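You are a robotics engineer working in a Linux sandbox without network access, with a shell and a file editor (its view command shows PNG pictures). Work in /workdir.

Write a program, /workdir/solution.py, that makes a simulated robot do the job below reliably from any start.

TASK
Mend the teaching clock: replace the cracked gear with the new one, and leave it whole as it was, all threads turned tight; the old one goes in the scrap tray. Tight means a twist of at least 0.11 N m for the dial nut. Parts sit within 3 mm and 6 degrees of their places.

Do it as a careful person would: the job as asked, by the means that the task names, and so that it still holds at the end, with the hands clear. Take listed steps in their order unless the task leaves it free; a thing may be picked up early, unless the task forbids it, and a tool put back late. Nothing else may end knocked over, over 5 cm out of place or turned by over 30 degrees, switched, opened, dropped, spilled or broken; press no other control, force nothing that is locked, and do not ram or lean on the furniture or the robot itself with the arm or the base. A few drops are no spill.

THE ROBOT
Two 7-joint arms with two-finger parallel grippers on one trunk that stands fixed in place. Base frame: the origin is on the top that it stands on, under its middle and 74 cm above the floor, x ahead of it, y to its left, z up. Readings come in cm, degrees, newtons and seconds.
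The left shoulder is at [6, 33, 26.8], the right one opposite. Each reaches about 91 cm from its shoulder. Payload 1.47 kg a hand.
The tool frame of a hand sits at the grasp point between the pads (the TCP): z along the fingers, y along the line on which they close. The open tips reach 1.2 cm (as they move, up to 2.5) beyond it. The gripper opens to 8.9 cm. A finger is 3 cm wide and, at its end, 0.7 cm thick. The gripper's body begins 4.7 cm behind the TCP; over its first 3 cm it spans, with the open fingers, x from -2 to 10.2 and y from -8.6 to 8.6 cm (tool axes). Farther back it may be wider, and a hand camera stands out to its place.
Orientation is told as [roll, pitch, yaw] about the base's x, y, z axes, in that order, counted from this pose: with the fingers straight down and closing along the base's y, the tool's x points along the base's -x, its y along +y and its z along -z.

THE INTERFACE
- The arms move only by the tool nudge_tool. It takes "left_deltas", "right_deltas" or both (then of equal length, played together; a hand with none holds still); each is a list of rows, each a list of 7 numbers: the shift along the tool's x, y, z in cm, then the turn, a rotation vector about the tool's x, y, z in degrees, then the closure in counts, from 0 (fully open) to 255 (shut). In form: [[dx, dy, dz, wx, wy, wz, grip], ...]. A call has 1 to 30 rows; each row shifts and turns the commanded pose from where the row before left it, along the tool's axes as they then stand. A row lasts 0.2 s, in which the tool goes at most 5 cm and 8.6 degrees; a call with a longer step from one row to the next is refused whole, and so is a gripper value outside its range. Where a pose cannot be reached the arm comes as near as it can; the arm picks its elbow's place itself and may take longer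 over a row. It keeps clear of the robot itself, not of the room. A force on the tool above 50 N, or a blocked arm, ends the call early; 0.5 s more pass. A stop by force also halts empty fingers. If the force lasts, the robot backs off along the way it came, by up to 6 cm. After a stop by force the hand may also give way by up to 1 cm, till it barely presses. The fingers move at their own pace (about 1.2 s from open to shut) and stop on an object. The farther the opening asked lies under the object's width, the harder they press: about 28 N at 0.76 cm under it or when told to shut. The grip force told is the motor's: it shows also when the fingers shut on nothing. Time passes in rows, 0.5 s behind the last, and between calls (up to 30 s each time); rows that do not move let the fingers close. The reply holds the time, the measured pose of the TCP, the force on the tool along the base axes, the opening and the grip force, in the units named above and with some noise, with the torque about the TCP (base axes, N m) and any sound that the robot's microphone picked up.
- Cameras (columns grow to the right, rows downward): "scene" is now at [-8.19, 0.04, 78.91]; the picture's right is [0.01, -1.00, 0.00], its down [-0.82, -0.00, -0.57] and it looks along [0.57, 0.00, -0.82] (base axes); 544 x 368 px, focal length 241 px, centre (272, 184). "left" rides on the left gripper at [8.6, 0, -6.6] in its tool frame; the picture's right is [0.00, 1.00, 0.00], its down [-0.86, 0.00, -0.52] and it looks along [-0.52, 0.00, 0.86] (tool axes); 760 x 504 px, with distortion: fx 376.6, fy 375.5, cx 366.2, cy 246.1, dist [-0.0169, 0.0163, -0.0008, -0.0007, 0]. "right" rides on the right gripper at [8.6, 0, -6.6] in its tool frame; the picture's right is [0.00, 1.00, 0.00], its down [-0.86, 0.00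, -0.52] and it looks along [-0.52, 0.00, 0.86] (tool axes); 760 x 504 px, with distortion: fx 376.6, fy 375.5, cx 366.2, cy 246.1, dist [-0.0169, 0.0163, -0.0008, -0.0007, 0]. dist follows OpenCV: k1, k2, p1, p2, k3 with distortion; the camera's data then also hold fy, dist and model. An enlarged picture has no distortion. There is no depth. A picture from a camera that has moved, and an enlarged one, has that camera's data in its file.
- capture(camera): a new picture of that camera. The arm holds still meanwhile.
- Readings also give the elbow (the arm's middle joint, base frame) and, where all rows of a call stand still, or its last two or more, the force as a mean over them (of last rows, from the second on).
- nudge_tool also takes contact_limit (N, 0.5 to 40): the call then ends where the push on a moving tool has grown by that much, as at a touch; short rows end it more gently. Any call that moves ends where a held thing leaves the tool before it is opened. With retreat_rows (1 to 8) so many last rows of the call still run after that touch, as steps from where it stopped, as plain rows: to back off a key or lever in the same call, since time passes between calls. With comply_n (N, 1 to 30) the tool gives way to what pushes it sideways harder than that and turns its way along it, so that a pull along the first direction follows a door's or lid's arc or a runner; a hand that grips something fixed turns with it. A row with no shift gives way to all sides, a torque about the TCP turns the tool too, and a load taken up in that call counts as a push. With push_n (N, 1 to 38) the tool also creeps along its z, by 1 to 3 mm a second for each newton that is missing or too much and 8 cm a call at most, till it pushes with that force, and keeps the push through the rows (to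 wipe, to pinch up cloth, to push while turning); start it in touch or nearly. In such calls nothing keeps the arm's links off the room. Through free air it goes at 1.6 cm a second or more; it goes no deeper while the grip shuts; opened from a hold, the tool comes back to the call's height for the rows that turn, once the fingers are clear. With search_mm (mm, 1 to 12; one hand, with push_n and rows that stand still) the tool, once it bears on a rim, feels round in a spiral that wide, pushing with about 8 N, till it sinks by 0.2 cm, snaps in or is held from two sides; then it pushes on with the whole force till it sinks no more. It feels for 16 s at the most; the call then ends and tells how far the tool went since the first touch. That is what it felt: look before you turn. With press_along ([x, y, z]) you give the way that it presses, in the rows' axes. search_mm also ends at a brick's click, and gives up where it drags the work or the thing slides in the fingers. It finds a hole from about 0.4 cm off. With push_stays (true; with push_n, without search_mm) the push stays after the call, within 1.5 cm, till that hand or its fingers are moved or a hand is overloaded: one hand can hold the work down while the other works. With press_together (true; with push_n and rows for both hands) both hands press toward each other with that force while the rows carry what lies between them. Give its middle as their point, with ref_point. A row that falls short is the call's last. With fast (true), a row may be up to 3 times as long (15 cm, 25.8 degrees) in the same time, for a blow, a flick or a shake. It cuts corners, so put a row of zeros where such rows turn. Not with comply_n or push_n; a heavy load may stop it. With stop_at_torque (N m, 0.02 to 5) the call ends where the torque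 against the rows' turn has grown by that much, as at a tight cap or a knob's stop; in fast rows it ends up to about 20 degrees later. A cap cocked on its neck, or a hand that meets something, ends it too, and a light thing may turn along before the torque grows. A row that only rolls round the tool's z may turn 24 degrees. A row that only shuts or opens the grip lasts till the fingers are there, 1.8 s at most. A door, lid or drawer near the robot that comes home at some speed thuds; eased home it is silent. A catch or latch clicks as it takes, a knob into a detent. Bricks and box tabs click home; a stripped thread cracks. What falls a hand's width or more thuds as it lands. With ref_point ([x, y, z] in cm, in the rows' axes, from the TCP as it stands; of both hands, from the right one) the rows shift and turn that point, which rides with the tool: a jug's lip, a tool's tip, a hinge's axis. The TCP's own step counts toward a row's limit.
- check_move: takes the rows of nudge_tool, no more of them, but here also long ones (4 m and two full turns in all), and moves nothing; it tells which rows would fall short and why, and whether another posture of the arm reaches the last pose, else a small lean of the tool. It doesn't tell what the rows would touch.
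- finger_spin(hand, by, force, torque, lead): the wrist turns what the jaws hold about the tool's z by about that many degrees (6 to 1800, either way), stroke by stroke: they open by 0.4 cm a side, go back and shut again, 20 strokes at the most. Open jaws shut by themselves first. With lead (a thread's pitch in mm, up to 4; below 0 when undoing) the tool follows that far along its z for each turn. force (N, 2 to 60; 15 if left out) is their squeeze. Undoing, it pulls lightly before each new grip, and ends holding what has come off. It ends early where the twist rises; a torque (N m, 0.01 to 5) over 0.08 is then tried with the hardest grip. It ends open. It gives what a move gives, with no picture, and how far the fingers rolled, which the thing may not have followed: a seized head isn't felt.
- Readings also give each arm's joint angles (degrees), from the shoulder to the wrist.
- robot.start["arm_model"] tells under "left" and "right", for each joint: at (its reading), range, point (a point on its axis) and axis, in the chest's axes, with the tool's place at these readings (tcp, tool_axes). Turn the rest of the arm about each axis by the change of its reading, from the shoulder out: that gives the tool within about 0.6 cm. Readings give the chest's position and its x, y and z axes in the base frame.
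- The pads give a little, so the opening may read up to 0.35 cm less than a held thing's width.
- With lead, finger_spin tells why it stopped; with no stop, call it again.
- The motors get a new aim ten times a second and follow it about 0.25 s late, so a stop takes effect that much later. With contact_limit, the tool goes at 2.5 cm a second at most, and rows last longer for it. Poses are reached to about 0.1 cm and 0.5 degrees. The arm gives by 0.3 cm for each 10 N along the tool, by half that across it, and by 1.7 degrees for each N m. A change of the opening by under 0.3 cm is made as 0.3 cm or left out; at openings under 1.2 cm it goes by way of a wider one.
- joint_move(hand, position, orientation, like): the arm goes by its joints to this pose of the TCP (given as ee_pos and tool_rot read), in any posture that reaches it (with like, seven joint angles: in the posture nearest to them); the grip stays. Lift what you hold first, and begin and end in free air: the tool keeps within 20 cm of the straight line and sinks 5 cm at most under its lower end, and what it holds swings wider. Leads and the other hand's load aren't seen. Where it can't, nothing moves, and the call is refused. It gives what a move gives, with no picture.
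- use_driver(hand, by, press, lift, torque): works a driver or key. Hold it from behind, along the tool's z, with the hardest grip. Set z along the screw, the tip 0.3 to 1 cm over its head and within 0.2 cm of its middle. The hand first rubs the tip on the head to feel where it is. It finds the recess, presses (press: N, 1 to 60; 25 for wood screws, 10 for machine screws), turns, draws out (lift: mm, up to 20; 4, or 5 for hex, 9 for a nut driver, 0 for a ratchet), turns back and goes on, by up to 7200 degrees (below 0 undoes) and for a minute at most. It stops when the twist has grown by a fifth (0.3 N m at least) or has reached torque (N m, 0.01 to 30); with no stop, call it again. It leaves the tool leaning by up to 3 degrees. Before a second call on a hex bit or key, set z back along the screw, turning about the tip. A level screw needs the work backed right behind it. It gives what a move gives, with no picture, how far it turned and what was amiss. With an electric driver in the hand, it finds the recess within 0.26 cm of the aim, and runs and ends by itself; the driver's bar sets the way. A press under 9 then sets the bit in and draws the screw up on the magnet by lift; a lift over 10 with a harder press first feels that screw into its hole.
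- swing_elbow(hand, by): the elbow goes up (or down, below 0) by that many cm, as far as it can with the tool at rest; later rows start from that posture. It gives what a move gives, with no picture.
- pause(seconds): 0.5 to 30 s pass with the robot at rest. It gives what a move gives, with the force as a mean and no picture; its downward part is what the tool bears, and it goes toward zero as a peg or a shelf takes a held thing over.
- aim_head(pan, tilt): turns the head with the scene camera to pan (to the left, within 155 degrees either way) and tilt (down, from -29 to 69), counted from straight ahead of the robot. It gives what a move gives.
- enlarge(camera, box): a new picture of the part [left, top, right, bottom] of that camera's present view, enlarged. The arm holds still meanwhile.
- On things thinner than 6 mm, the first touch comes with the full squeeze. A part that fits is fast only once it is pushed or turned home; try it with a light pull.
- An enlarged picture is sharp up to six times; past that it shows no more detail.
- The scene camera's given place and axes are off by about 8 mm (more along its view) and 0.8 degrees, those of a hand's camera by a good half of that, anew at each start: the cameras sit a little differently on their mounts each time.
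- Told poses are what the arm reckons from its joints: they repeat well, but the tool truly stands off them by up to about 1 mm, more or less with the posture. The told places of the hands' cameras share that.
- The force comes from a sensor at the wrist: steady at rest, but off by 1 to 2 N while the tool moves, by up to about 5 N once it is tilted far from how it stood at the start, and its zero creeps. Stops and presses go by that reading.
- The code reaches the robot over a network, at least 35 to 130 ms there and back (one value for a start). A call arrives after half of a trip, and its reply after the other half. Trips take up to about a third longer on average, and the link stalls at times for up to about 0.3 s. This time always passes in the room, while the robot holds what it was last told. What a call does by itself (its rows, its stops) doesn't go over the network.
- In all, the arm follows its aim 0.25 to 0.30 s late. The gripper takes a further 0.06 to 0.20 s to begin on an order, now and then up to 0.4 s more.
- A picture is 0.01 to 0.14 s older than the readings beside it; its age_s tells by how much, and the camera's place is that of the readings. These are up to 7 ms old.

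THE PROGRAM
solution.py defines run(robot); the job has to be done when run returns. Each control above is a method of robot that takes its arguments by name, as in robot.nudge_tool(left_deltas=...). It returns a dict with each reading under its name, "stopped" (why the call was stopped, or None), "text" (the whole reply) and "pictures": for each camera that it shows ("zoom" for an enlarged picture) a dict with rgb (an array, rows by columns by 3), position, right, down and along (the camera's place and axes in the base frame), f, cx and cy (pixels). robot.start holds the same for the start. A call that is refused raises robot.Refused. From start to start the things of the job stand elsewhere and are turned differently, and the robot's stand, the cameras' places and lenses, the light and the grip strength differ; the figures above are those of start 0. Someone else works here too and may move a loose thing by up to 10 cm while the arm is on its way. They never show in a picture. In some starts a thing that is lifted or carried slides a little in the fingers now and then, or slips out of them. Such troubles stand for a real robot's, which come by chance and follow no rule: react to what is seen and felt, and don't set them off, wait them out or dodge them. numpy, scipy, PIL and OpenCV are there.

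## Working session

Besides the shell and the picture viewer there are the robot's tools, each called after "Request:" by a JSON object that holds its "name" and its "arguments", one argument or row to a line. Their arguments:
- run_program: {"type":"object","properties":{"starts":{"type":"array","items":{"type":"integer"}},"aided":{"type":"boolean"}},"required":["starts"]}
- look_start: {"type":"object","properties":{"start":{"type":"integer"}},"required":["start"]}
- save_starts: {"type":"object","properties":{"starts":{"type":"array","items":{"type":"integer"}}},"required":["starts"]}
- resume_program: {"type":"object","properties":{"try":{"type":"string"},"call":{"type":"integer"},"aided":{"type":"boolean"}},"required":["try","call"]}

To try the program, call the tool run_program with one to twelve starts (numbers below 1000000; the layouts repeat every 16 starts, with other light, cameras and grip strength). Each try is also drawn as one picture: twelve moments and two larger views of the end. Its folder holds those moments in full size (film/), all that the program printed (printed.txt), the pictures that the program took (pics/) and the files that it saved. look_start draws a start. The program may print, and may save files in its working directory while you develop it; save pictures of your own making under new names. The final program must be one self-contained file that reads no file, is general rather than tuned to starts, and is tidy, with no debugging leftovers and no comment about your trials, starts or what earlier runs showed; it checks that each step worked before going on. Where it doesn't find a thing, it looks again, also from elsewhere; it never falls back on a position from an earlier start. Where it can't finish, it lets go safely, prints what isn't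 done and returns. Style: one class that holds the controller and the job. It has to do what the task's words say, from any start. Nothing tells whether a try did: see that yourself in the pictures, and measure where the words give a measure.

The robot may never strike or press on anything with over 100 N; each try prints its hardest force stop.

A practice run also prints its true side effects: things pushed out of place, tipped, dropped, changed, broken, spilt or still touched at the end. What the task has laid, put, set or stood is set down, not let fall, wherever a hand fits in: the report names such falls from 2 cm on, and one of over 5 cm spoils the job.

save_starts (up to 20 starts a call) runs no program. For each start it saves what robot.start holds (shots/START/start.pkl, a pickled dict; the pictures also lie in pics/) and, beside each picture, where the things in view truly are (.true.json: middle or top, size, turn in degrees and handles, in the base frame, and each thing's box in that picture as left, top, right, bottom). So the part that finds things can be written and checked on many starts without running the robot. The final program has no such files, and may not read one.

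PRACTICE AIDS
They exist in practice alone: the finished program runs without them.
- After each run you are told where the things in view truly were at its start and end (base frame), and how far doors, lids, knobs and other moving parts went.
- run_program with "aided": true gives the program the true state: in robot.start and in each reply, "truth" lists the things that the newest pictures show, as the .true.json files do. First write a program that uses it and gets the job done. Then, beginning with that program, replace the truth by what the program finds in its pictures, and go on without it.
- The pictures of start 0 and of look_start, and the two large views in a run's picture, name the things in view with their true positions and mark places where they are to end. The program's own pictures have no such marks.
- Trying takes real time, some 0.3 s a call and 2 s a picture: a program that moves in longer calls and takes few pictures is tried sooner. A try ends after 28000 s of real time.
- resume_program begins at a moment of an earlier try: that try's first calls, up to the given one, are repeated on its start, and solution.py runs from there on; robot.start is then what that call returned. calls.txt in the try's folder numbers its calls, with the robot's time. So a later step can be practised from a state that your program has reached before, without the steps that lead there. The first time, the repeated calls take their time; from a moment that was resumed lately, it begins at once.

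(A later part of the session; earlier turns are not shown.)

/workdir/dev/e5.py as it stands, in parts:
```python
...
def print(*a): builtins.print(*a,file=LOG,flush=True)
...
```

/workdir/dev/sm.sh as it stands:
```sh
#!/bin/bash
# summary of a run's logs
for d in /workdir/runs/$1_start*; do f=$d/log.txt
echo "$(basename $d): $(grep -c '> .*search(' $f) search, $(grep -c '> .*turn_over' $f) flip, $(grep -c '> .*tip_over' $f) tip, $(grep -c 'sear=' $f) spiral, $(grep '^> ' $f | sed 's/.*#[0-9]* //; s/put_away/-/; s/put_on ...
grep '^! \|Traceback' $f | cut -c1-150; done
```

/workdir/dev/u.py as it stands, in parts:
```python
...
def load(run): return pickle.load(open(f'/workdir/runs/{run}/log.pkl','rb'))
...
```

Request:
{"name": "run_program", "arguments": {
  "starts": [104,94,108,109,110,111,112,113,114,115,121,123],
  "aided": true
}}

```text
start 104: the program ran to its end; ended at 506 s after 341 calls; force stops 0; side effects: none; picture: runs/036_start104/film.png
truly, at the start (base frame, cm): teaching clock dial middle [44.9, 2.2, 4.5], turned 49.0 degrees; new gear middle [62.2, 11.7, 1.9], turned 49.0 degrees; hour hand middle [45.8, 3.3, 4.9], turned 49.0 degrees; minute hand middle [41.8, 4.8, 6.3], turned 139.0 degrees; dial nut middle [44.9, 2.2, 7.8], turned 49.0 degrees; cracked gear middle [48.1, -0.6, 3.9], turned 49.0 degrees; scrap tray top [23.2, -10.9, 1.2], turned 49.0 degrees; leaflet middle [28.5, 30.5, 13.3], turned 46.0 degrees; clock lesson board middle [44.9, 2.2, 0.9], turned 49.0 degrees
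truly, at the end (base frame, cm): teaching clock dial middle [44.9, 2.2, 4.5], turned 49.0 degrees; new gear middle [48.1, -0.6, 3.9], turned 49.0 degrees; hour hand middle [45.8, 3.3, 4.9], turned 49.0 degrees; minute hand middle [41.8, 4.8, 6.3], turned 139.0 degrees; dial nut middle [44.9, 2.2, 7.8], turned 12.0 degrees; cracked gear middle [22.8, -10.8, 2.3], turned 50.0 degrees; scrap tray top [23.2, -10.9, 1.2], turned 49.0 degrees; clock lesson board middle [44.9, 2.2, 0.9], turned 49.0 degrees; scrap tray middle [23.2, -10.9, 1.9], turned 49.0 degrees; leaflet middle [28.5, 30.5, 13.3], turned 46.0 degrees
The clock is mended; the nut took 0.18 N m.

start 94: the program ran to its end; ended at 511 s after 340 calls; force stops 0; side effects: none; picture: runs/036_start94/film.png
truly, at the start (base frame, cm): teaching clock dial middle [55.1, 5.6, 4.5], turned 50.0 degrees; new gear middle [72.5, 15.2, 1.9], turned 50.0 degrees; hour hand middle [56.1, 6.7, 4.9], turned 50.0 degrees; minute hand middle [52.0, 8.2, 6.3], turned 140.0 degrees; dial nut middle [55.1, 5.6, 7.8], turned 50.0 degrees; cracked gear middle [58.3, 2.9, 3.9], turned 50.0 degrees; scrap tray top [33.5, -7.5, 1.2], turned 50.0 degrees; leaflet middle [21.6, 20.9, 13.3], turned 54.0 degrees; scrap tray middle [33.5, -7.5, 1.9], turned 50.0 degrees; clock lesson board middle [55.1, 5.6, 0.9], turned 50.0 degrees
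truly, at the end (base frame, cm): teaching clock dial middle [55.2, 5.6, 4.5], turned 50.0 degrees; new gear middle [58.4, 2.9, 3.9], turned 52.0 degrees; hour hand middle [56.1, 6.7, 4.9], turned 50.0 degrees; minute hand middle [52.1, 8.2, 6.3], turned 139.0 degrees; dial nut middle [55.2, 5.6, 7.8], turned 9.0 degrees; cracked gear middle [33.4, -7.4, 2.3], turned 50.0 degrees; scrap tray top [33.5, -7.5, 1.2], turned 50.0 degrees; clock lesson board middle [55.2, 5.6, 0.9], turned 50.0 degrees; scrap tray middle [33.5, -7.5, 1.9], turned 50.0 degrees; leaflet middle [21.6, 20.9, 13.3], turned 54.0 degrees
The clock is mended; the nut took 0.18 N m.

start 108: the program ran to its end; ended at 444 s after 301 calls; force stops 0; side effects: none; picture: runs/036_start108/film.png
truly, at the start (base frame, cm): teaching clock dial middle [36.9, 2.8, 4.5], turned 135.0 degrees; new gear middle [28.9, 20.9, 1.9], turned 135.0 degrees; hour hand middle [35.9, 3.8, 4.9], turned 135.0 degrees; minute hand middle [34.0, 0.0, 6.3], turned -135.0 degrees; dial nut middle [36.9, 2.8, 7.8], turned 135.0 degrees; cracked gear middle [39.9, 5.8, 3.9], turned 135.0 degrees; scrap tray top [48.1, -19.9, 1.2], turned 135.0 degrees; leaflet middle [21.6, -24.4, 13.3], turned 136.0 degrees; scrap tray middle [48.1, -19.9, 1.9], turned 135.0 degrees; clock lesson board middle [36.9, 2.8, 0.9], turned 135.0 degrees
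truly, at the end (base frame, cm): teaching clock dial middle [36.9, 2.8, 4.5], turned 135.0 degrees; new gear middle [40.0, 5.7, 3.9], turned 137.0 degrees; hour hand middle [36.0, 3.8, 4.9], turned 134.0 degrees; minute hand middle [34.0, 0.0, 6.3], turned -136.0 degrees; dial nut middle [36.9, 2.8, 7.8], turned -172.0 degrees; cracked gear middle [47.7, -19.9, 2.3], turned 135.0 degrees; scrap tray top [48.1, -19.9, 1.2], turned 135.0 degrees; clock lesson board middle [36.9, 2.8, 0.9], turned 135.0 degrees; leaflet middle [21.6, -24.4, 13.3], turned 136.0 degrees; scrap tray middle [48.1, -19.9, 1.9], turned 135.0 degrees
The clock is mended; the nut took 0.18 N m.

start 109: the program ran to its end; ended at 460 s after 303 calls; force stops 0; side effects: none; picture: runs/036_start109/film.png
truly, at the start (base frame, cm): teaching clock dial middle [57.3, -20.7, 4.5], turned 8.0 degrees; new gear middle [76.6, -25.2, 1.9], turned 8.0 degrees; hour hand middle [58.8, -20.5, 4.9], turned 8.0 degrees; minute hand middle [56.8, -16.7, 6.3], turned 98.0 degrees; dial nut middle [57.3, -20.7, 7.8], turned 8.0 degrees; cracked gear middle [57.9, -24.9, 3.9], turned 8.0 degrees; scrap tray top [32.5, -15.9, 1.2], turned 8.0 degrees; clock lesson board middle [57.3, -20.7, 0.9], turned 8.0 degrees; leaflet middle [33.2, 14.6, 13.3], turned -14.0 degrees; scrap tray middle [32.5, -15.9, 1.9], turned 8.0 degrees
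truly, at the end (base frame, cm): teaching clock dial middle [57.3, -20.8, 4.5], turned 8.0 degrees; new gear middle [57.8, -24.9, 3.9], turned 7.0 degrees; hour hand middle [58.7, -20.6, 4.9], turned 7.0 degrees; minute hand middle [56.8, -16.8, 6.3], turned 97.0 degrees; dial nut middle [57.3, -20.8, 7.8], turned -119.0 degrees; cracked gear middle [32.5, -16.0, 2.3], turned 8.0 degrees; scrap tray top [32.5, -15.9, 1.2], turned 8.0 degrees; clock lesson board middle [57.3, -20.7, 0.9], turned 8.0 degrees; scrap tray middle [32.5, -15.9, 1.9], turned 8.0 degrees; leaflet middle [33.2, 14.6, 13.3], turned -14.0 degrees
The clock is mended; the nut took 0.18 N m.

start 110: the program ran to its end; ended at 431 s after 294 calls; force stops 0; side effects: none; picture: runs/036_start110/film.png
truly, at the start (base frame, cm): teaching clock dial middle [55.1, 5.6, 4.5], turned 50.0 degrees; new gear middle [72.5, 15.2, 1.9], turned 50.0 degrees; hour hand middle [56.1, 6.7, 4.9], turned 50.0 degrees; minute hand middle [52.0, 8.2, 6.3], turned 140.0 degrees; dial nut middle [55.1, 5.6, 7.8], turned 50.0 degrees; cracked gear middle [58.3, 2.9, 3.9], turned 50.0 degrees; scrap tray top [33.5, -7.5, 1.2], turned 50.0 degrees; leaflet middle [21.6, 20.9, 13.3], turned 54.0 degrees; clock lesson board middle [55.1, 5.6, 0.9], turned 50.0 degrees; scrap tray middle [33.5, -7.5, 1.9], turned 50.0 degrees
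truly, at the end (base frame, cm): teaching clock dial middle [55.1, 5.6, 4.5], turned 50.0 degrees; new gear middle [58.3, 2.8, 3.9], turned 55.0 degrees; hour hand middle [56.0, 6.7, 4.9], turned 52.0 degrees; minute hand middle [52.0, 8.1, 6.3], turned 140.0 degrees; dial nut middle [55.1, 5.6, 7.8], turned 40.0 degrees; cracked gear middle [33.5, -7.5, 2.3], turned 50.0 degrees; scrap tray top [33.5, -7.6, 1.2], turned 50.0 degrees; clock lesson board middle [55.1, 5.6, 0.9], turned 50.0 degrees; scrap tray middle [33.5, -7.6, 1.9], turned 50.0 degrees; leaflet middle [21.6, 20.9, 13.3], turned 54.0 degrees
The clock is mended; the nut took 0.18 N m.

start 111: the program ran to its end; ended at 466 s after 321 calls; force stops 0; side effects: none; picture: runs/036_start111/film.png
truly, at the start (base frame, cm): teaching clock dial middle [55.6, 6.0, 4.5], turned 48.0 degrees; new gear middle [73.1, 15.2, 1.9], turned 48.0 degrees; hour hand middle [56.5, 7.1, 4.9], turned 48.0 degrees; minute hand middle [52.5, 8.7, 6.3], turned 138.0 degrees; dial nut middle [55.6, 6.0, 7.8], turned 48.0 degrees; cracked gear middle [58.7, 3.3, 3.9], turned 48.0 degrees; scrap tray top [33.6, -6.6, 1.2], turned 48.0 degrees; leaflet middle [20.6, 24.7, 13.3], turned 46.0 degrees
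truly, at the end (base frame, cm): teaching clock dial middle [55.5, 6.1, 4.5], turned 48.0 degrees; new gear middle [58.7, 3.3, 3.9], turned 49.0 degrees; hour hand middle [56.5, 7.1, 4.9], turned 49.0 degrees; minute hand middle [52.5, 8.8, 6.3], turned 137.0 degrees; dial nut middle [55.5, 6.1, 7.8], turned 10.0 degrees; cracked gear middle [33.6, -6.5, 2.3], turned 49.0 degrees; scrap tray top [33.6, -6.6, 1.2], turned 48.0 degrees; clock lesson board middle [55.6, 6.1, 0.9], turned 48.0 degrees; scrap tray middle [33.6, -6.6, 1.9], turned 48.0 degrees; leaflet middle [20.6, 24.7, 13.3], turned 46.0 degrees
The clock is mended; the nut took 0.18 N m.

start 112: the program ran to its end; ended at 440 s after 303 calls; force stops 0; side effects: none; picture: runs/036_start112/film.png
truly, at the start (base frame, cm): teaching clock dial middle [46.6, -6.0, 4.5], turned 41.0 degrees; new gear middle [65.2, 0.8, 1.9], turned 41.0 degrees; hour hand middle [47.7, -5.1, 4.9], turned 41.0 degrees; minute hand middle [43.9, -2.9, 6.3], turned 131.0 degrees; dial nut middle [46.6, -6.0, 7.8], turned 41.0 degrees; cracked gear middle [49.3, -9.2, 3.9], turned 41.0 degrees; scrap tray top [23.2, -15.6, 1.2], turned 41.0 degrees; leaflet middle [21.6, 22.1, 13.3], turned 51.0 degrees; clock lesson board middle [46.6, -6.0, 0.9], turned 41.0 degrees; scrap tray middle [23.2, -15.6, 1.9], turned 41.0 degrees
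truly, at the end (base frame, cm): teaching clock dial middle [46.6, -6.0, 4.5], turned 41.0 degrees; new gear middle [49.3, -9.1, 3.9], turned 46.0 degrees; hour hand middle [47.7, -5.0, 4.9], turned 41.0 degrees; minute hand middle [43.8, -3.0, 6.3], turned 132.0 degrees; dial nut middle [46.6, -6.0, 7.8], turned 9.0 degrees; cracked gear middle [23.2, -15.6, 2.3], turned 41.0 degrees; scrap tray top [23.2, -15.6, 1.2], turned 41.0 degrees; clock lesson board middle [46.6, -6.0, 0.9], turned 41.0 degrees; scrap tray middle [23.2, -15.6, 1.9], turned 41.0 degrees; leaflet middle [21.6, 22.1, 13.3], turned 51.0 degrees
The clock is mended; the nut took 0.19 N m.

start 113: the program ran to its end; ended at 625 s after 428 calls; force stops 0; side effects: none; picture: runs/036_start113/film.png
truly, at the start (base frame, cm): teaching clock dial middle [49.4, -5.8, 4.5], turned 91.0 degrees; new gear middle [56.0, 12.8, 1.9], turned 91.0 degrees; hour hand middle [49.3, -4.3, 4.9], turned 91.0 degrees; minute hand middle [45.3, -5.9, 6.3], turned -179.0 degrees; dial nut middle [49.4, -5.8, 7.8], turned 91.0 degrees; cracked gear middle [53.6, -5.7, 3.9], turned 91.0 degrees; scrap tray top [41.8, -29.9, 1.2], turned 91.0 degrees; leaflet middle [20.8, 0.8, 13.3], turned 91.0 degrees; scrap tray middle [41.8, -29.9, 1.9], turned 91.0 degrees; clock lesson board middle [49.4, -5.8, 0.9], turned 91.0 degrees
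truly, at the end (base frame, cm): teaching clock dial middle [49.4, -5.8, 4.5], turned 91.0 degrees; new gear middle [53.6, -5.7, 3.9], turned 96.0 degrees; hour hand middle [49.4, -4.3, 4.9], turned 92.0 degrees; minute hand middle [45.3, -5.7, 6.3], turned 179.0 degrees; dial nut middle [49.4, -5.8, 7.8], turned -63.0 degrees; cracked gear middle [41.8, -29.8, 2.3], turned 91.0 degrees; scrap tray top [41.8, -29.9, 1.2], turned 91.0 degrees; clock lesson board middle [49.4, -5.8, 0.9], turned 91.0 degrees; leaflet middle [20.8, 0.8, 13.3], turned 91.0 degrees; scrap tray middle [41.8, -29.9, 1.9], turned 91.0 degrees
The clock is mended; the nut took 0.19 N m.

start 114: the program ran to its end; ended at 479 s after 317 calls; force stops 0; side effects: none; picture: runs/036_start114/film.png
truly, at the start (base frame, cm): teaching clock dial middle [51.1, -21.6, 4.5], turned -1.0 degrees; new gear middle [69.5, -28.9, 1.9], turned -1.0 degrees; hour hand middle [52.6, -21.6, 4.9], turned -1.0 degrees; minute hand middle [51.2, -17.5, 6.3], turned 89.0 degrees; dial nut middle [51.1, -21.6, 7.8], turned -1.0 degrees; cracked gear middle [51.1, -25.8, 3.9], turned -1.0 degrees; scrap tray top [27.2, -13.2, 1.2], turned -1.0 degrees; leaflet middle [34.2, 11.8, 13.3], turned -8.0 degrees; clock lesson board middle [51.1, -21.6, 0.9], turned -1.0 degrees; scrap tray middle [27.2, -13.2, 1.9], turned -1.0 degrees
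truly, at the end (base frame, cm): teaching clock dial middle [51.1, -21.6, 4.5], turned -1.0 degrees; new gear middle [51.0, -25.8, 3.9], turned -5.0 degrees; hour hand middle [52.5, -21.5, 4.9], turned -1.0 degrees; minute hand middle [51.3, -17.5, 6.3], turned 87.0 degrees; dial nut middle [51.1, -21.6, 7.8], turned -127.0 degrees; cracked gear middle [27.4, -13.1, 2.3], turned 0.0 degrees; scrap tray top [27.2, -13.2, 1.2], turned -1.0 degrees; clock lesson board middle [51.1, -21.6, 0.9], turned -1.0 degrees; scrap tray middle [27.2, -13.2, 1.9], turned -1.0 degrees; leaflet middle [34.2, 11.8, 13.3], turned -8.0 degrees
The clock is mended; the nut took 0.19 N m.

start 115: the program ran to its end; ended at 446 s after 299 calls; force stops 0; side effects: none; picture: runs/036_start115/film.png
truly, at the start (base frame, cm): teaching clock dial middle [40.2, 2.2, 4.5], turned 137.0 degrees; new gear middle [31.4, 20.0, 1.9], turned 137.0 degrees; hour hand middle [39.1, 3.2, 4.9], turned 137.0 degrees; minute hand middle [37.4, -0.8, 6.3], turned -133.0 degrees; dial nut middle [40.2, 2.2, 7.8], turned 137.0 degrees; cracked gear middle [43.1, 5.3, 3.9], turned 137.0 degrees; scrap tray top [52.3, -20.0, 1.2], turned 137.0 degrees; scrap tray middle [52.3, -20.0, 1.9], turned 137.0 degrees; clock lesson board middle [40.2, 2.2, 0.9], turned 137.0 degrees
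truly, at the end (base frame, cm): teaching clock dial middle [40.2, 2.2, 4.5], turned 137.0 degrees; new gear middle [43.0, 5.3, 3.9], turned 137.0 degrees; hour hand middle [39.2, 3.2, 4.9], turned 138.0 degrees; minute hand middle [37.4, -0.7, 6.3], turned -135.0 degrees; dial nut middle [40.2, 2.2, 7.8], turned 177.0 degrees; cracked gear middle [52.1, -19.8, 2.3], turned 137.0 degrees; scrap tray top [52.3, -20.0, 1.2], turned 137.0 degrees; clock lesson board middle [40.2, 2.2, 0.9], turned 137.0 degrees; scrap tray middle [52.3, -20.0, 1.9], turned 137.0 degrees
The clock is mended; the nut took 0.18 N m.

start 121: the program ran to its end; ended at 543 s after 324 calls; force stops 0; side effects: none; picture: runs/036_start121/film.png
truly, at the start (base frame, cm): teaching clock dial middle [54.3, 2.6, 4.5], turned 46.0 degrees; hour hand middle [55.8, 2.5, 4.9], turned -6.0 degrees; minute hand middle [57.5, 5.1, 6.3], turned 38.0 degrees; dial nut middle [54.3, 2.6, 7.8], turned 46.0 degrees; cracked gear middle [57.3, -0.3, 3.9], turned 46.0 degrees; scrap tray top [31.8, -9.0, 1.2], turned 46.0 degrees; scrap tray middle [31.8, -9.0, 1.9], turned 46.0 degrees; clock lesson board middle [54.3, 2.6, 0.9], turned 46.0 degrees
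truly, at the end (base frame, cm): teaching clock dial middle [54.4, 2.6, 4.5], turned 46.0 degrees; new gear middle [57.4, -0.3, 3.9], turned 46.0 degrees; hour hand middle [55.4, 3.6, 4.9], turned 45.0 degrees; minute hand middle [51.5, 5.5, 6.3], turned 135.0 degrees; dial nut middle [54.4, 2.6, 7.8], turned 5.0 degrees; cracked gear middle [31.8, -9.1, 2.3], turned 46.0 degrees; scrap tray top [31.9, -9.0, 1.2], turned 46.0 degrees; leaflet middle [76.8, 9.2, 9.1], turned -175.0 degrees; clock lesson board middle [54.4, 2.6, 0.9], turned 46.0 degrees; scrap tray middle [31.9, -9.0, 1.9], turned 46.0 degrees
The clock is mended; the nut took 0.18 N m.

start 123: the program ran to its end; ended at 670 s after 414 calls; force stops 0; side effects: none; picture: runs/036_start123/film.png
truly, at the start (base frame, cm): teaching clock dial middle [46.0, -5.5, 4.5], turned 40.0 degrees; scrap tray top [22.4, -14.8, 1.2], turned 40.0 degrees; leaflet middle [43.8, -10.8, 10.0], turned 45.0 degrees; scrap tray middle [22.4, -14.8, 1.9], turned 40.0 degrees; clock lesson board middle [45.9, -5.5, 0.9], turned 40.0 degrees
truly, at the end (base frame, cm): teaching clock dial middle [46.0, -5.5, 4.5], turned 40.0 degrees; new gear middle [48.7, -8.7, 3.9], turned 44.0 degrees; hour hand middle [47.1, -4.6, 4.9], turned 40.0 degrees; minute hand middle [43.5, -2.3, 6.3], turned 128.0 degrees; dial nut middle [46.0, -5.5, 7.8], turned 8.0 degrees; cracked gear middle [22.5, -14.8, 2.3], turned 41.0 degrees; scrap tray top [22.4, -14.8, 1.2], turned 40.0 degrees; leaflet middle [43.1, -10.7, 10.1], turned 47.0 degrees; scrap tray middle [22.4, -14.8, 1.9], turned 40.0 degrees; clock lesson board middle [45.9, -5.4, 0.9], turned 40.0 degrees
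The clock is mended; the nut took 0.18 N m.
```

```bash
cd /workdir; dev/sm.sh 036; f=runs/036_start121/log.txt; awk '/> .*clear_leaflet/{p=1} /> .*survey/{p=0} /> .*return_leaflet/{p=1} p{print}' $f | cut -c1-210; cd dev; python - <<'E'
from u import *
L=load('036_start121')
last=None
for i,l in enumerate(L):
    t=[t for t in (l['truth'] or []) if t['name']=='leaflet']
    if t:
        s=str({k:t[0].get(k) for k in ('centre','yaw','tilt','turn')})
        if s!=last: print(i,l['call'],s)
        last=s
E
```

```text
036_start104: 2 search, 0 flip, 1 tip, 1 spiral, -nut note_loss -nut -minute -hour -cracked +new +hour +minute +nut withdraw  twist 0.180  wall 1589
! put_away Slipped('a part slipped out of the fingers')
036_start108: 0 search, 0 flip, 0 tip, 0 spiral, -nut -minute -hour -cracked +new +hour +minute +nut withdraw  twist 0.180  wall 1498
036_start109: 0 search, 0 flip, 0 tip, 0 spiral, -nut -minute -hour -cracked +new +hour +minute +nut withdraw  twist 0.180  wall 1586
036_start110: 0 search, 0 flip, 0 tip, 1 spiral, -nut -minute -hour -cracked +new +hour +minute +nut withdraw  twist 0.180  wall 1401
036_start111: 0 search, 0 flip, 0 tip, 1 spiral, -nut -minute -hour -cracked +new +hour +minute +nut +nut withdraw  twist 0.180  wall 1467
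036_start112: 0 search, 0 flip, 0 tip, 3 spiral, -nut -minute -hour -cracked +new +hour +minute +nut withdraw  twist 0.190  wall 1423
036_start113: 0 search, 0 flip, 0 tip, 2 spiral, -nut -minute -hour -cracked +new +hour +minute +nut +nut +nut withdraw  twist 0.010 twist 0.010 twist 0.190  wall 2241
036_start114: 0 search, 0 flip, 0 tip, 0 spiral, -nut -minute -hour -cracked +new +hour +minute +nut withdraw  twist 0.020 twist 0.190  wall 1598
036_start115: 1 search, 0 flip, 0 tip, 0 spiral, -nut -minute -hour -cracked +new +hour +minute note_loss +minute +nut withdraw  twist 0.180  wall 1380
! put_on Slipped('a part slipped out of the fingers')
036_start121: 0 search, 0 flip, 0 tip, 1 spiral, -nut -minute -hour -cracked +new +hour +minute +nut withdraw  twist 0.180  wall 1918
036_start123: 3 search, 0 flip, 0 tip, 3 spiral, -nut -minute -hour -cracked +new +hour note_loss +hour note_loss +hour +minute +nut withdraw  twist 0.180  wall 2409
! put_on Slipped('a part slipped out of the fingers')
! put_on Slipped('a part slipped out of the fingers')
036_start94: 1 search, 0 flip, 0 tip, 2 spiral, -nut -minute -hour -cracked +new +hour +minute +nut withdraw  twist 0.180  wall 1700
> t=3 #3 clear_leaflet()
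 . #4 t=4.1 n2  <-3.93 20.96 35.95|179.9 0.0 134.1> roll -148 F[-0.2, -0.3, -0.3] Mz -0.01 op 8.87 ql44,-22,-9,117,-3,85,-144  
 . #5 t=7.4 n0  <6.25 14.45 41.99|179.9 -34.7 -78.5> roll -11 F[1.2, 0.5, 0.7] Mz -0.07 op 8.87 ql19,-28,-0,126,11,49,-19  
 . #6 t=8.2 n1  <6.33 14.51 41.96|180.0 -34.7 -78.7> roll -11 F[1.1, 0.4, 0.9] Mz -0.06 op 8.87 ql19,-28,-0,126,11,49,-19  
 . #8 t=9.8 n4  <-2.60 12.79 41.99|-179.7 -35.1 -78.8> roll 0 F[1.3, 0.6, 0.8] Mz -0.08 op 8.87 ql20,-32,10,128,9,48,-7  
 . #10 t=11.1 n3  <-11.40 10.93 42.07|179.9 -34.7 -78.7> roll 11 F[1.6, 0.7, 0.5] Mz -0.11 op 8.87 ql20,-31,21,126,8,49,6  
 = fallen_leaflet((v2,v3,v4)) <24.55 -7.44 12.95|-148.7 1.6 -38.3>
 . #12 t=13.6 n1  <-11.37 10.94 42.09|179.8 -34.7 -78.7> roll 11 F[1.4, 0.6, 0.7] Mz -0.09 op 8.87 ql20,-31,21,126,8,49,5  
 . #13 t=16.2 n10  <24.36 30.01 45.99|179.7 -34.7 -78.7> roll -42 F[1.1, 0.5, 0.7] Mz -0.06 op 8.87 ql20,-27,-31,112,11,66,-47  
 > t=16 #13 grip_leaflet(<24.55 -7.44 12.95|-148.7 1.6 -38.3>)
  . #14 t=21.9 n0  <7.72 12.65 32.64|94.8 -30.9 45.0> roll -37 F[-0.5, 0.0, 1.2] Mz 0.00 op 8.87 qr122,52,-83,108,-66,22,66  
  . #15 t=26.3 n0  <7.68 12.65 32.63|94.8 -31.1 45.3> roll -37 F[-0.5, 0.1, 1.2] Mz -0.04 op 8.87 qr100,57,-50,79,113,-44,-116  
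  . #16 t=27.9 n1  <7.70 12.64 32.63|94.8 -31.1 44.9> roll -38 F[-0.3, 0.1, 1.1] Mz -0.01 op 4.08 qr99,57,-49,78,114,-45,-117  
  . #17 t=34.9 n16 cont=6 <7.68 12.63 16.69|94.8 -30.6 45.0> roll -37 F[-0.5, 0.0, 1.3] Mz -0.01 op 4.08 qr99,77,-48,78,113,-44,-97  
  . #18 t=39.2 n18 cont=5 <12.83 7.93 16.19|94.8 -31.1 45.0> roll -34 F[-0.5, 0.3, 1.2] Mz -0.04 op 4.08 qr86,81,-45,62,112,-43,-102  
  . #19 t=40.8 n1  <12.84 7.94 16.16|95.1 -31.1 44.9> roll -33 F[-0.7, -0.2, 0.8] Mz 0.07 op 0.29 qr86,81,-45,62,112,-43,-102  
 = grip_leaflet True
 > t=41 #19 carry_leaflet(<12.84 7.94 29.16|95.1 -31.1 44.9>)
  . #20 t=46.6 n13 cont=10 <12.75 8.04 29.20|95.1 -31.2 44.8> roll -33 F[-0.2, 0.2, -1.7] Mz -0.03 op 0.32 qr86,64,-44,65,112,-43,-117  
 = holding_place(<24.55 -7.44 12.95|-148.7 1.6 -38.3>) <-7.85 -36.56 29.16|95.1 -31.1 64.9>
 > t=47 #20 carry_leaflet(<-7.85 -36.56 29.16|95.1 -31.1 64.9>)
  . #21 t=53.0 n13 cont=10 <7.64 -3.19 29.16|94.7 -31.0 49.8> roll -19 F[0.0, 0.4, -1.8] Mz -0.06 op 0.32 qr91,51,-54,112,53,-38,-56  
  . #22 t=58.7 n13 cont=10 <2.46 -14.24 29.18|95.3 -30.9 54.9> roll -3 F[0.0, 0.2, -1.6] Mz -0.03 op 0.32 qr70,38,-48,125,14,-52,-39  
  . #23 t=64.3 n13 cont=10 <-2.64 -25.42 29.09|95.1 -31.6 59.7> roll 12 F[-0.3, 0.5, -1.6] Mz -0.08 op 0.32 qr46,38,-47,121,-15,-62,-25  
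  . #24 t=70.6 n13 cont=10 <-7.83 -36.57 29.28|95.1 -30.9 65.1> roll 28 F[-0.1, 0.1, -1.8] Mz -0.02 op 0.32 qr21,47,-45,102,-36,-70,-11  
 > t=71 #24 choose_arm()
 > t=519 #313 return_leaflet()
  . #314 t=520.7 n4  <-1.57 7.00 42.02|-179.9 0.0 -31.9> roll 46 F[-0.2, 0.1, -0.5] Mz -0.01 op 4.56 ql36,8,-4,75,0,97,46  
  . #315 t=523.1 n8  <23.53 29.45 45.95|-179.9 0.1 -31.9> roll 5 F[-0.1, 0.0, -0.5] Mz -0.01 op 4.56 ql14,-1,-23,79,-0,102,5  
  . #316 t=524.5 n0  <-3.18 -26.26 29.14|95.2 -31.8 59.7> roll 12 F[-0.6, -0.1, -1.9] Mz 0.02 op 0.32 qr46,38,-47,122,-15,-62,-25  
  . #317 t=525.9 n0  <1.83 -15.17 29.21|95.1 -31.0 55.5> roll -3 F[-0.5, -0.4, -2.0] Mz 0.06 op 0.32 qr68,37,-46,125,14,-53,-40  
  . #318 t=527.4 n0  <7.09 -4.02 29.16|94.7 -31.0 50.2> roll -19 F[-0.4, -0.2, -1.7] Mz 0.04 op 0.32 qr91,51,-53,112,52,-38,-56  
  . #319 t=529.5 n0  <12.05 7.26 29.23|95.1 -31.3 45.1> roll -33 F[-0.6, 0.2, -2.0] Mz 0.01 op 0.32 qr84,62,-38,67,105,-46,-114  
  . #320 t=534.9 n23 cont=6 <12.19 7.23 18.31|93.1 -31.4 46.3> roll -36 F[-1.1, 0.5, 1.0] Mz 0.17 op 0.32 qr84,77,-40,65,103,-46,-99  
  . #321 t=537.3 n15 cont=6 <12.03 7.20 17.48|92.1 -31.1 46.3> roll -38 F[-0.9, -0.5, 0.3] Mz -0.06 op 0.29 qr84,79,-40,64,103,-48,-99 STOP the force on the tool changed by as mu 
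  . #322 t=538.7 n1  <12.05 7.23 17.51|92.7 -31.1 46.0> roll -37 F[-0.6, 0.1, 1.1] Mz -0.01 op 4.01 qr84,78,-39,64,103,-48,-99  
  . #323 t=541.1 n5  <6.96 11.94 17.71|92.7 -31.1 46.0> roll -41 F[-0.4, 0.3, 0.9] Mz -0.03 op 4.01 qr95,73,-40,79,103,-50,-93  
  . #324 t=542.8 n5  <6.99 11.98 32.01|92.9 -31.1 45.9> roll -41 F[-0.7, 0.3, 0.9] Mz -0.02 op 4.01 qr95,55,-41,80,104,-50,-110  
wall 1918
2 7 {'centre': [76.4, 14.5, 10.1], 'yaw': -174.0, 'tilt': 91, 'turn': None}
5 26 {'centre': [93.6, -28.1, 21.8], 'yaw': -161.0, 'tilt': 90, 'turn': None}
12 97 {'centre': [93.6, -28.1, 21.7], 'yaw': -161.0, 'tilt': 90, 'turn': None}
15 111 {'centre': [93.6, -28.1, 21.8], 'yaw': -161.0, 'tilt': 90, 'turn': None}
17 119 {'centre': [93.6, -28.1, 21.7], 'yaw': -161.0, 'tilt': 90, 'turn': None}
20 134 {'centre': [93.6, -28.2, 21.7], 'yaw': -161.0, 'tilt': 90, 'turn': None}
22 142 {'centre': [93.6, -28.1, 21.7], 'yaw': -161.0, 'tilt': 90, 'turn': None}
23 146 {'centre': [93.6, -28.2, 21.7], 'yaw': -162.0, 'tilt': 90, 'turn': None}
```

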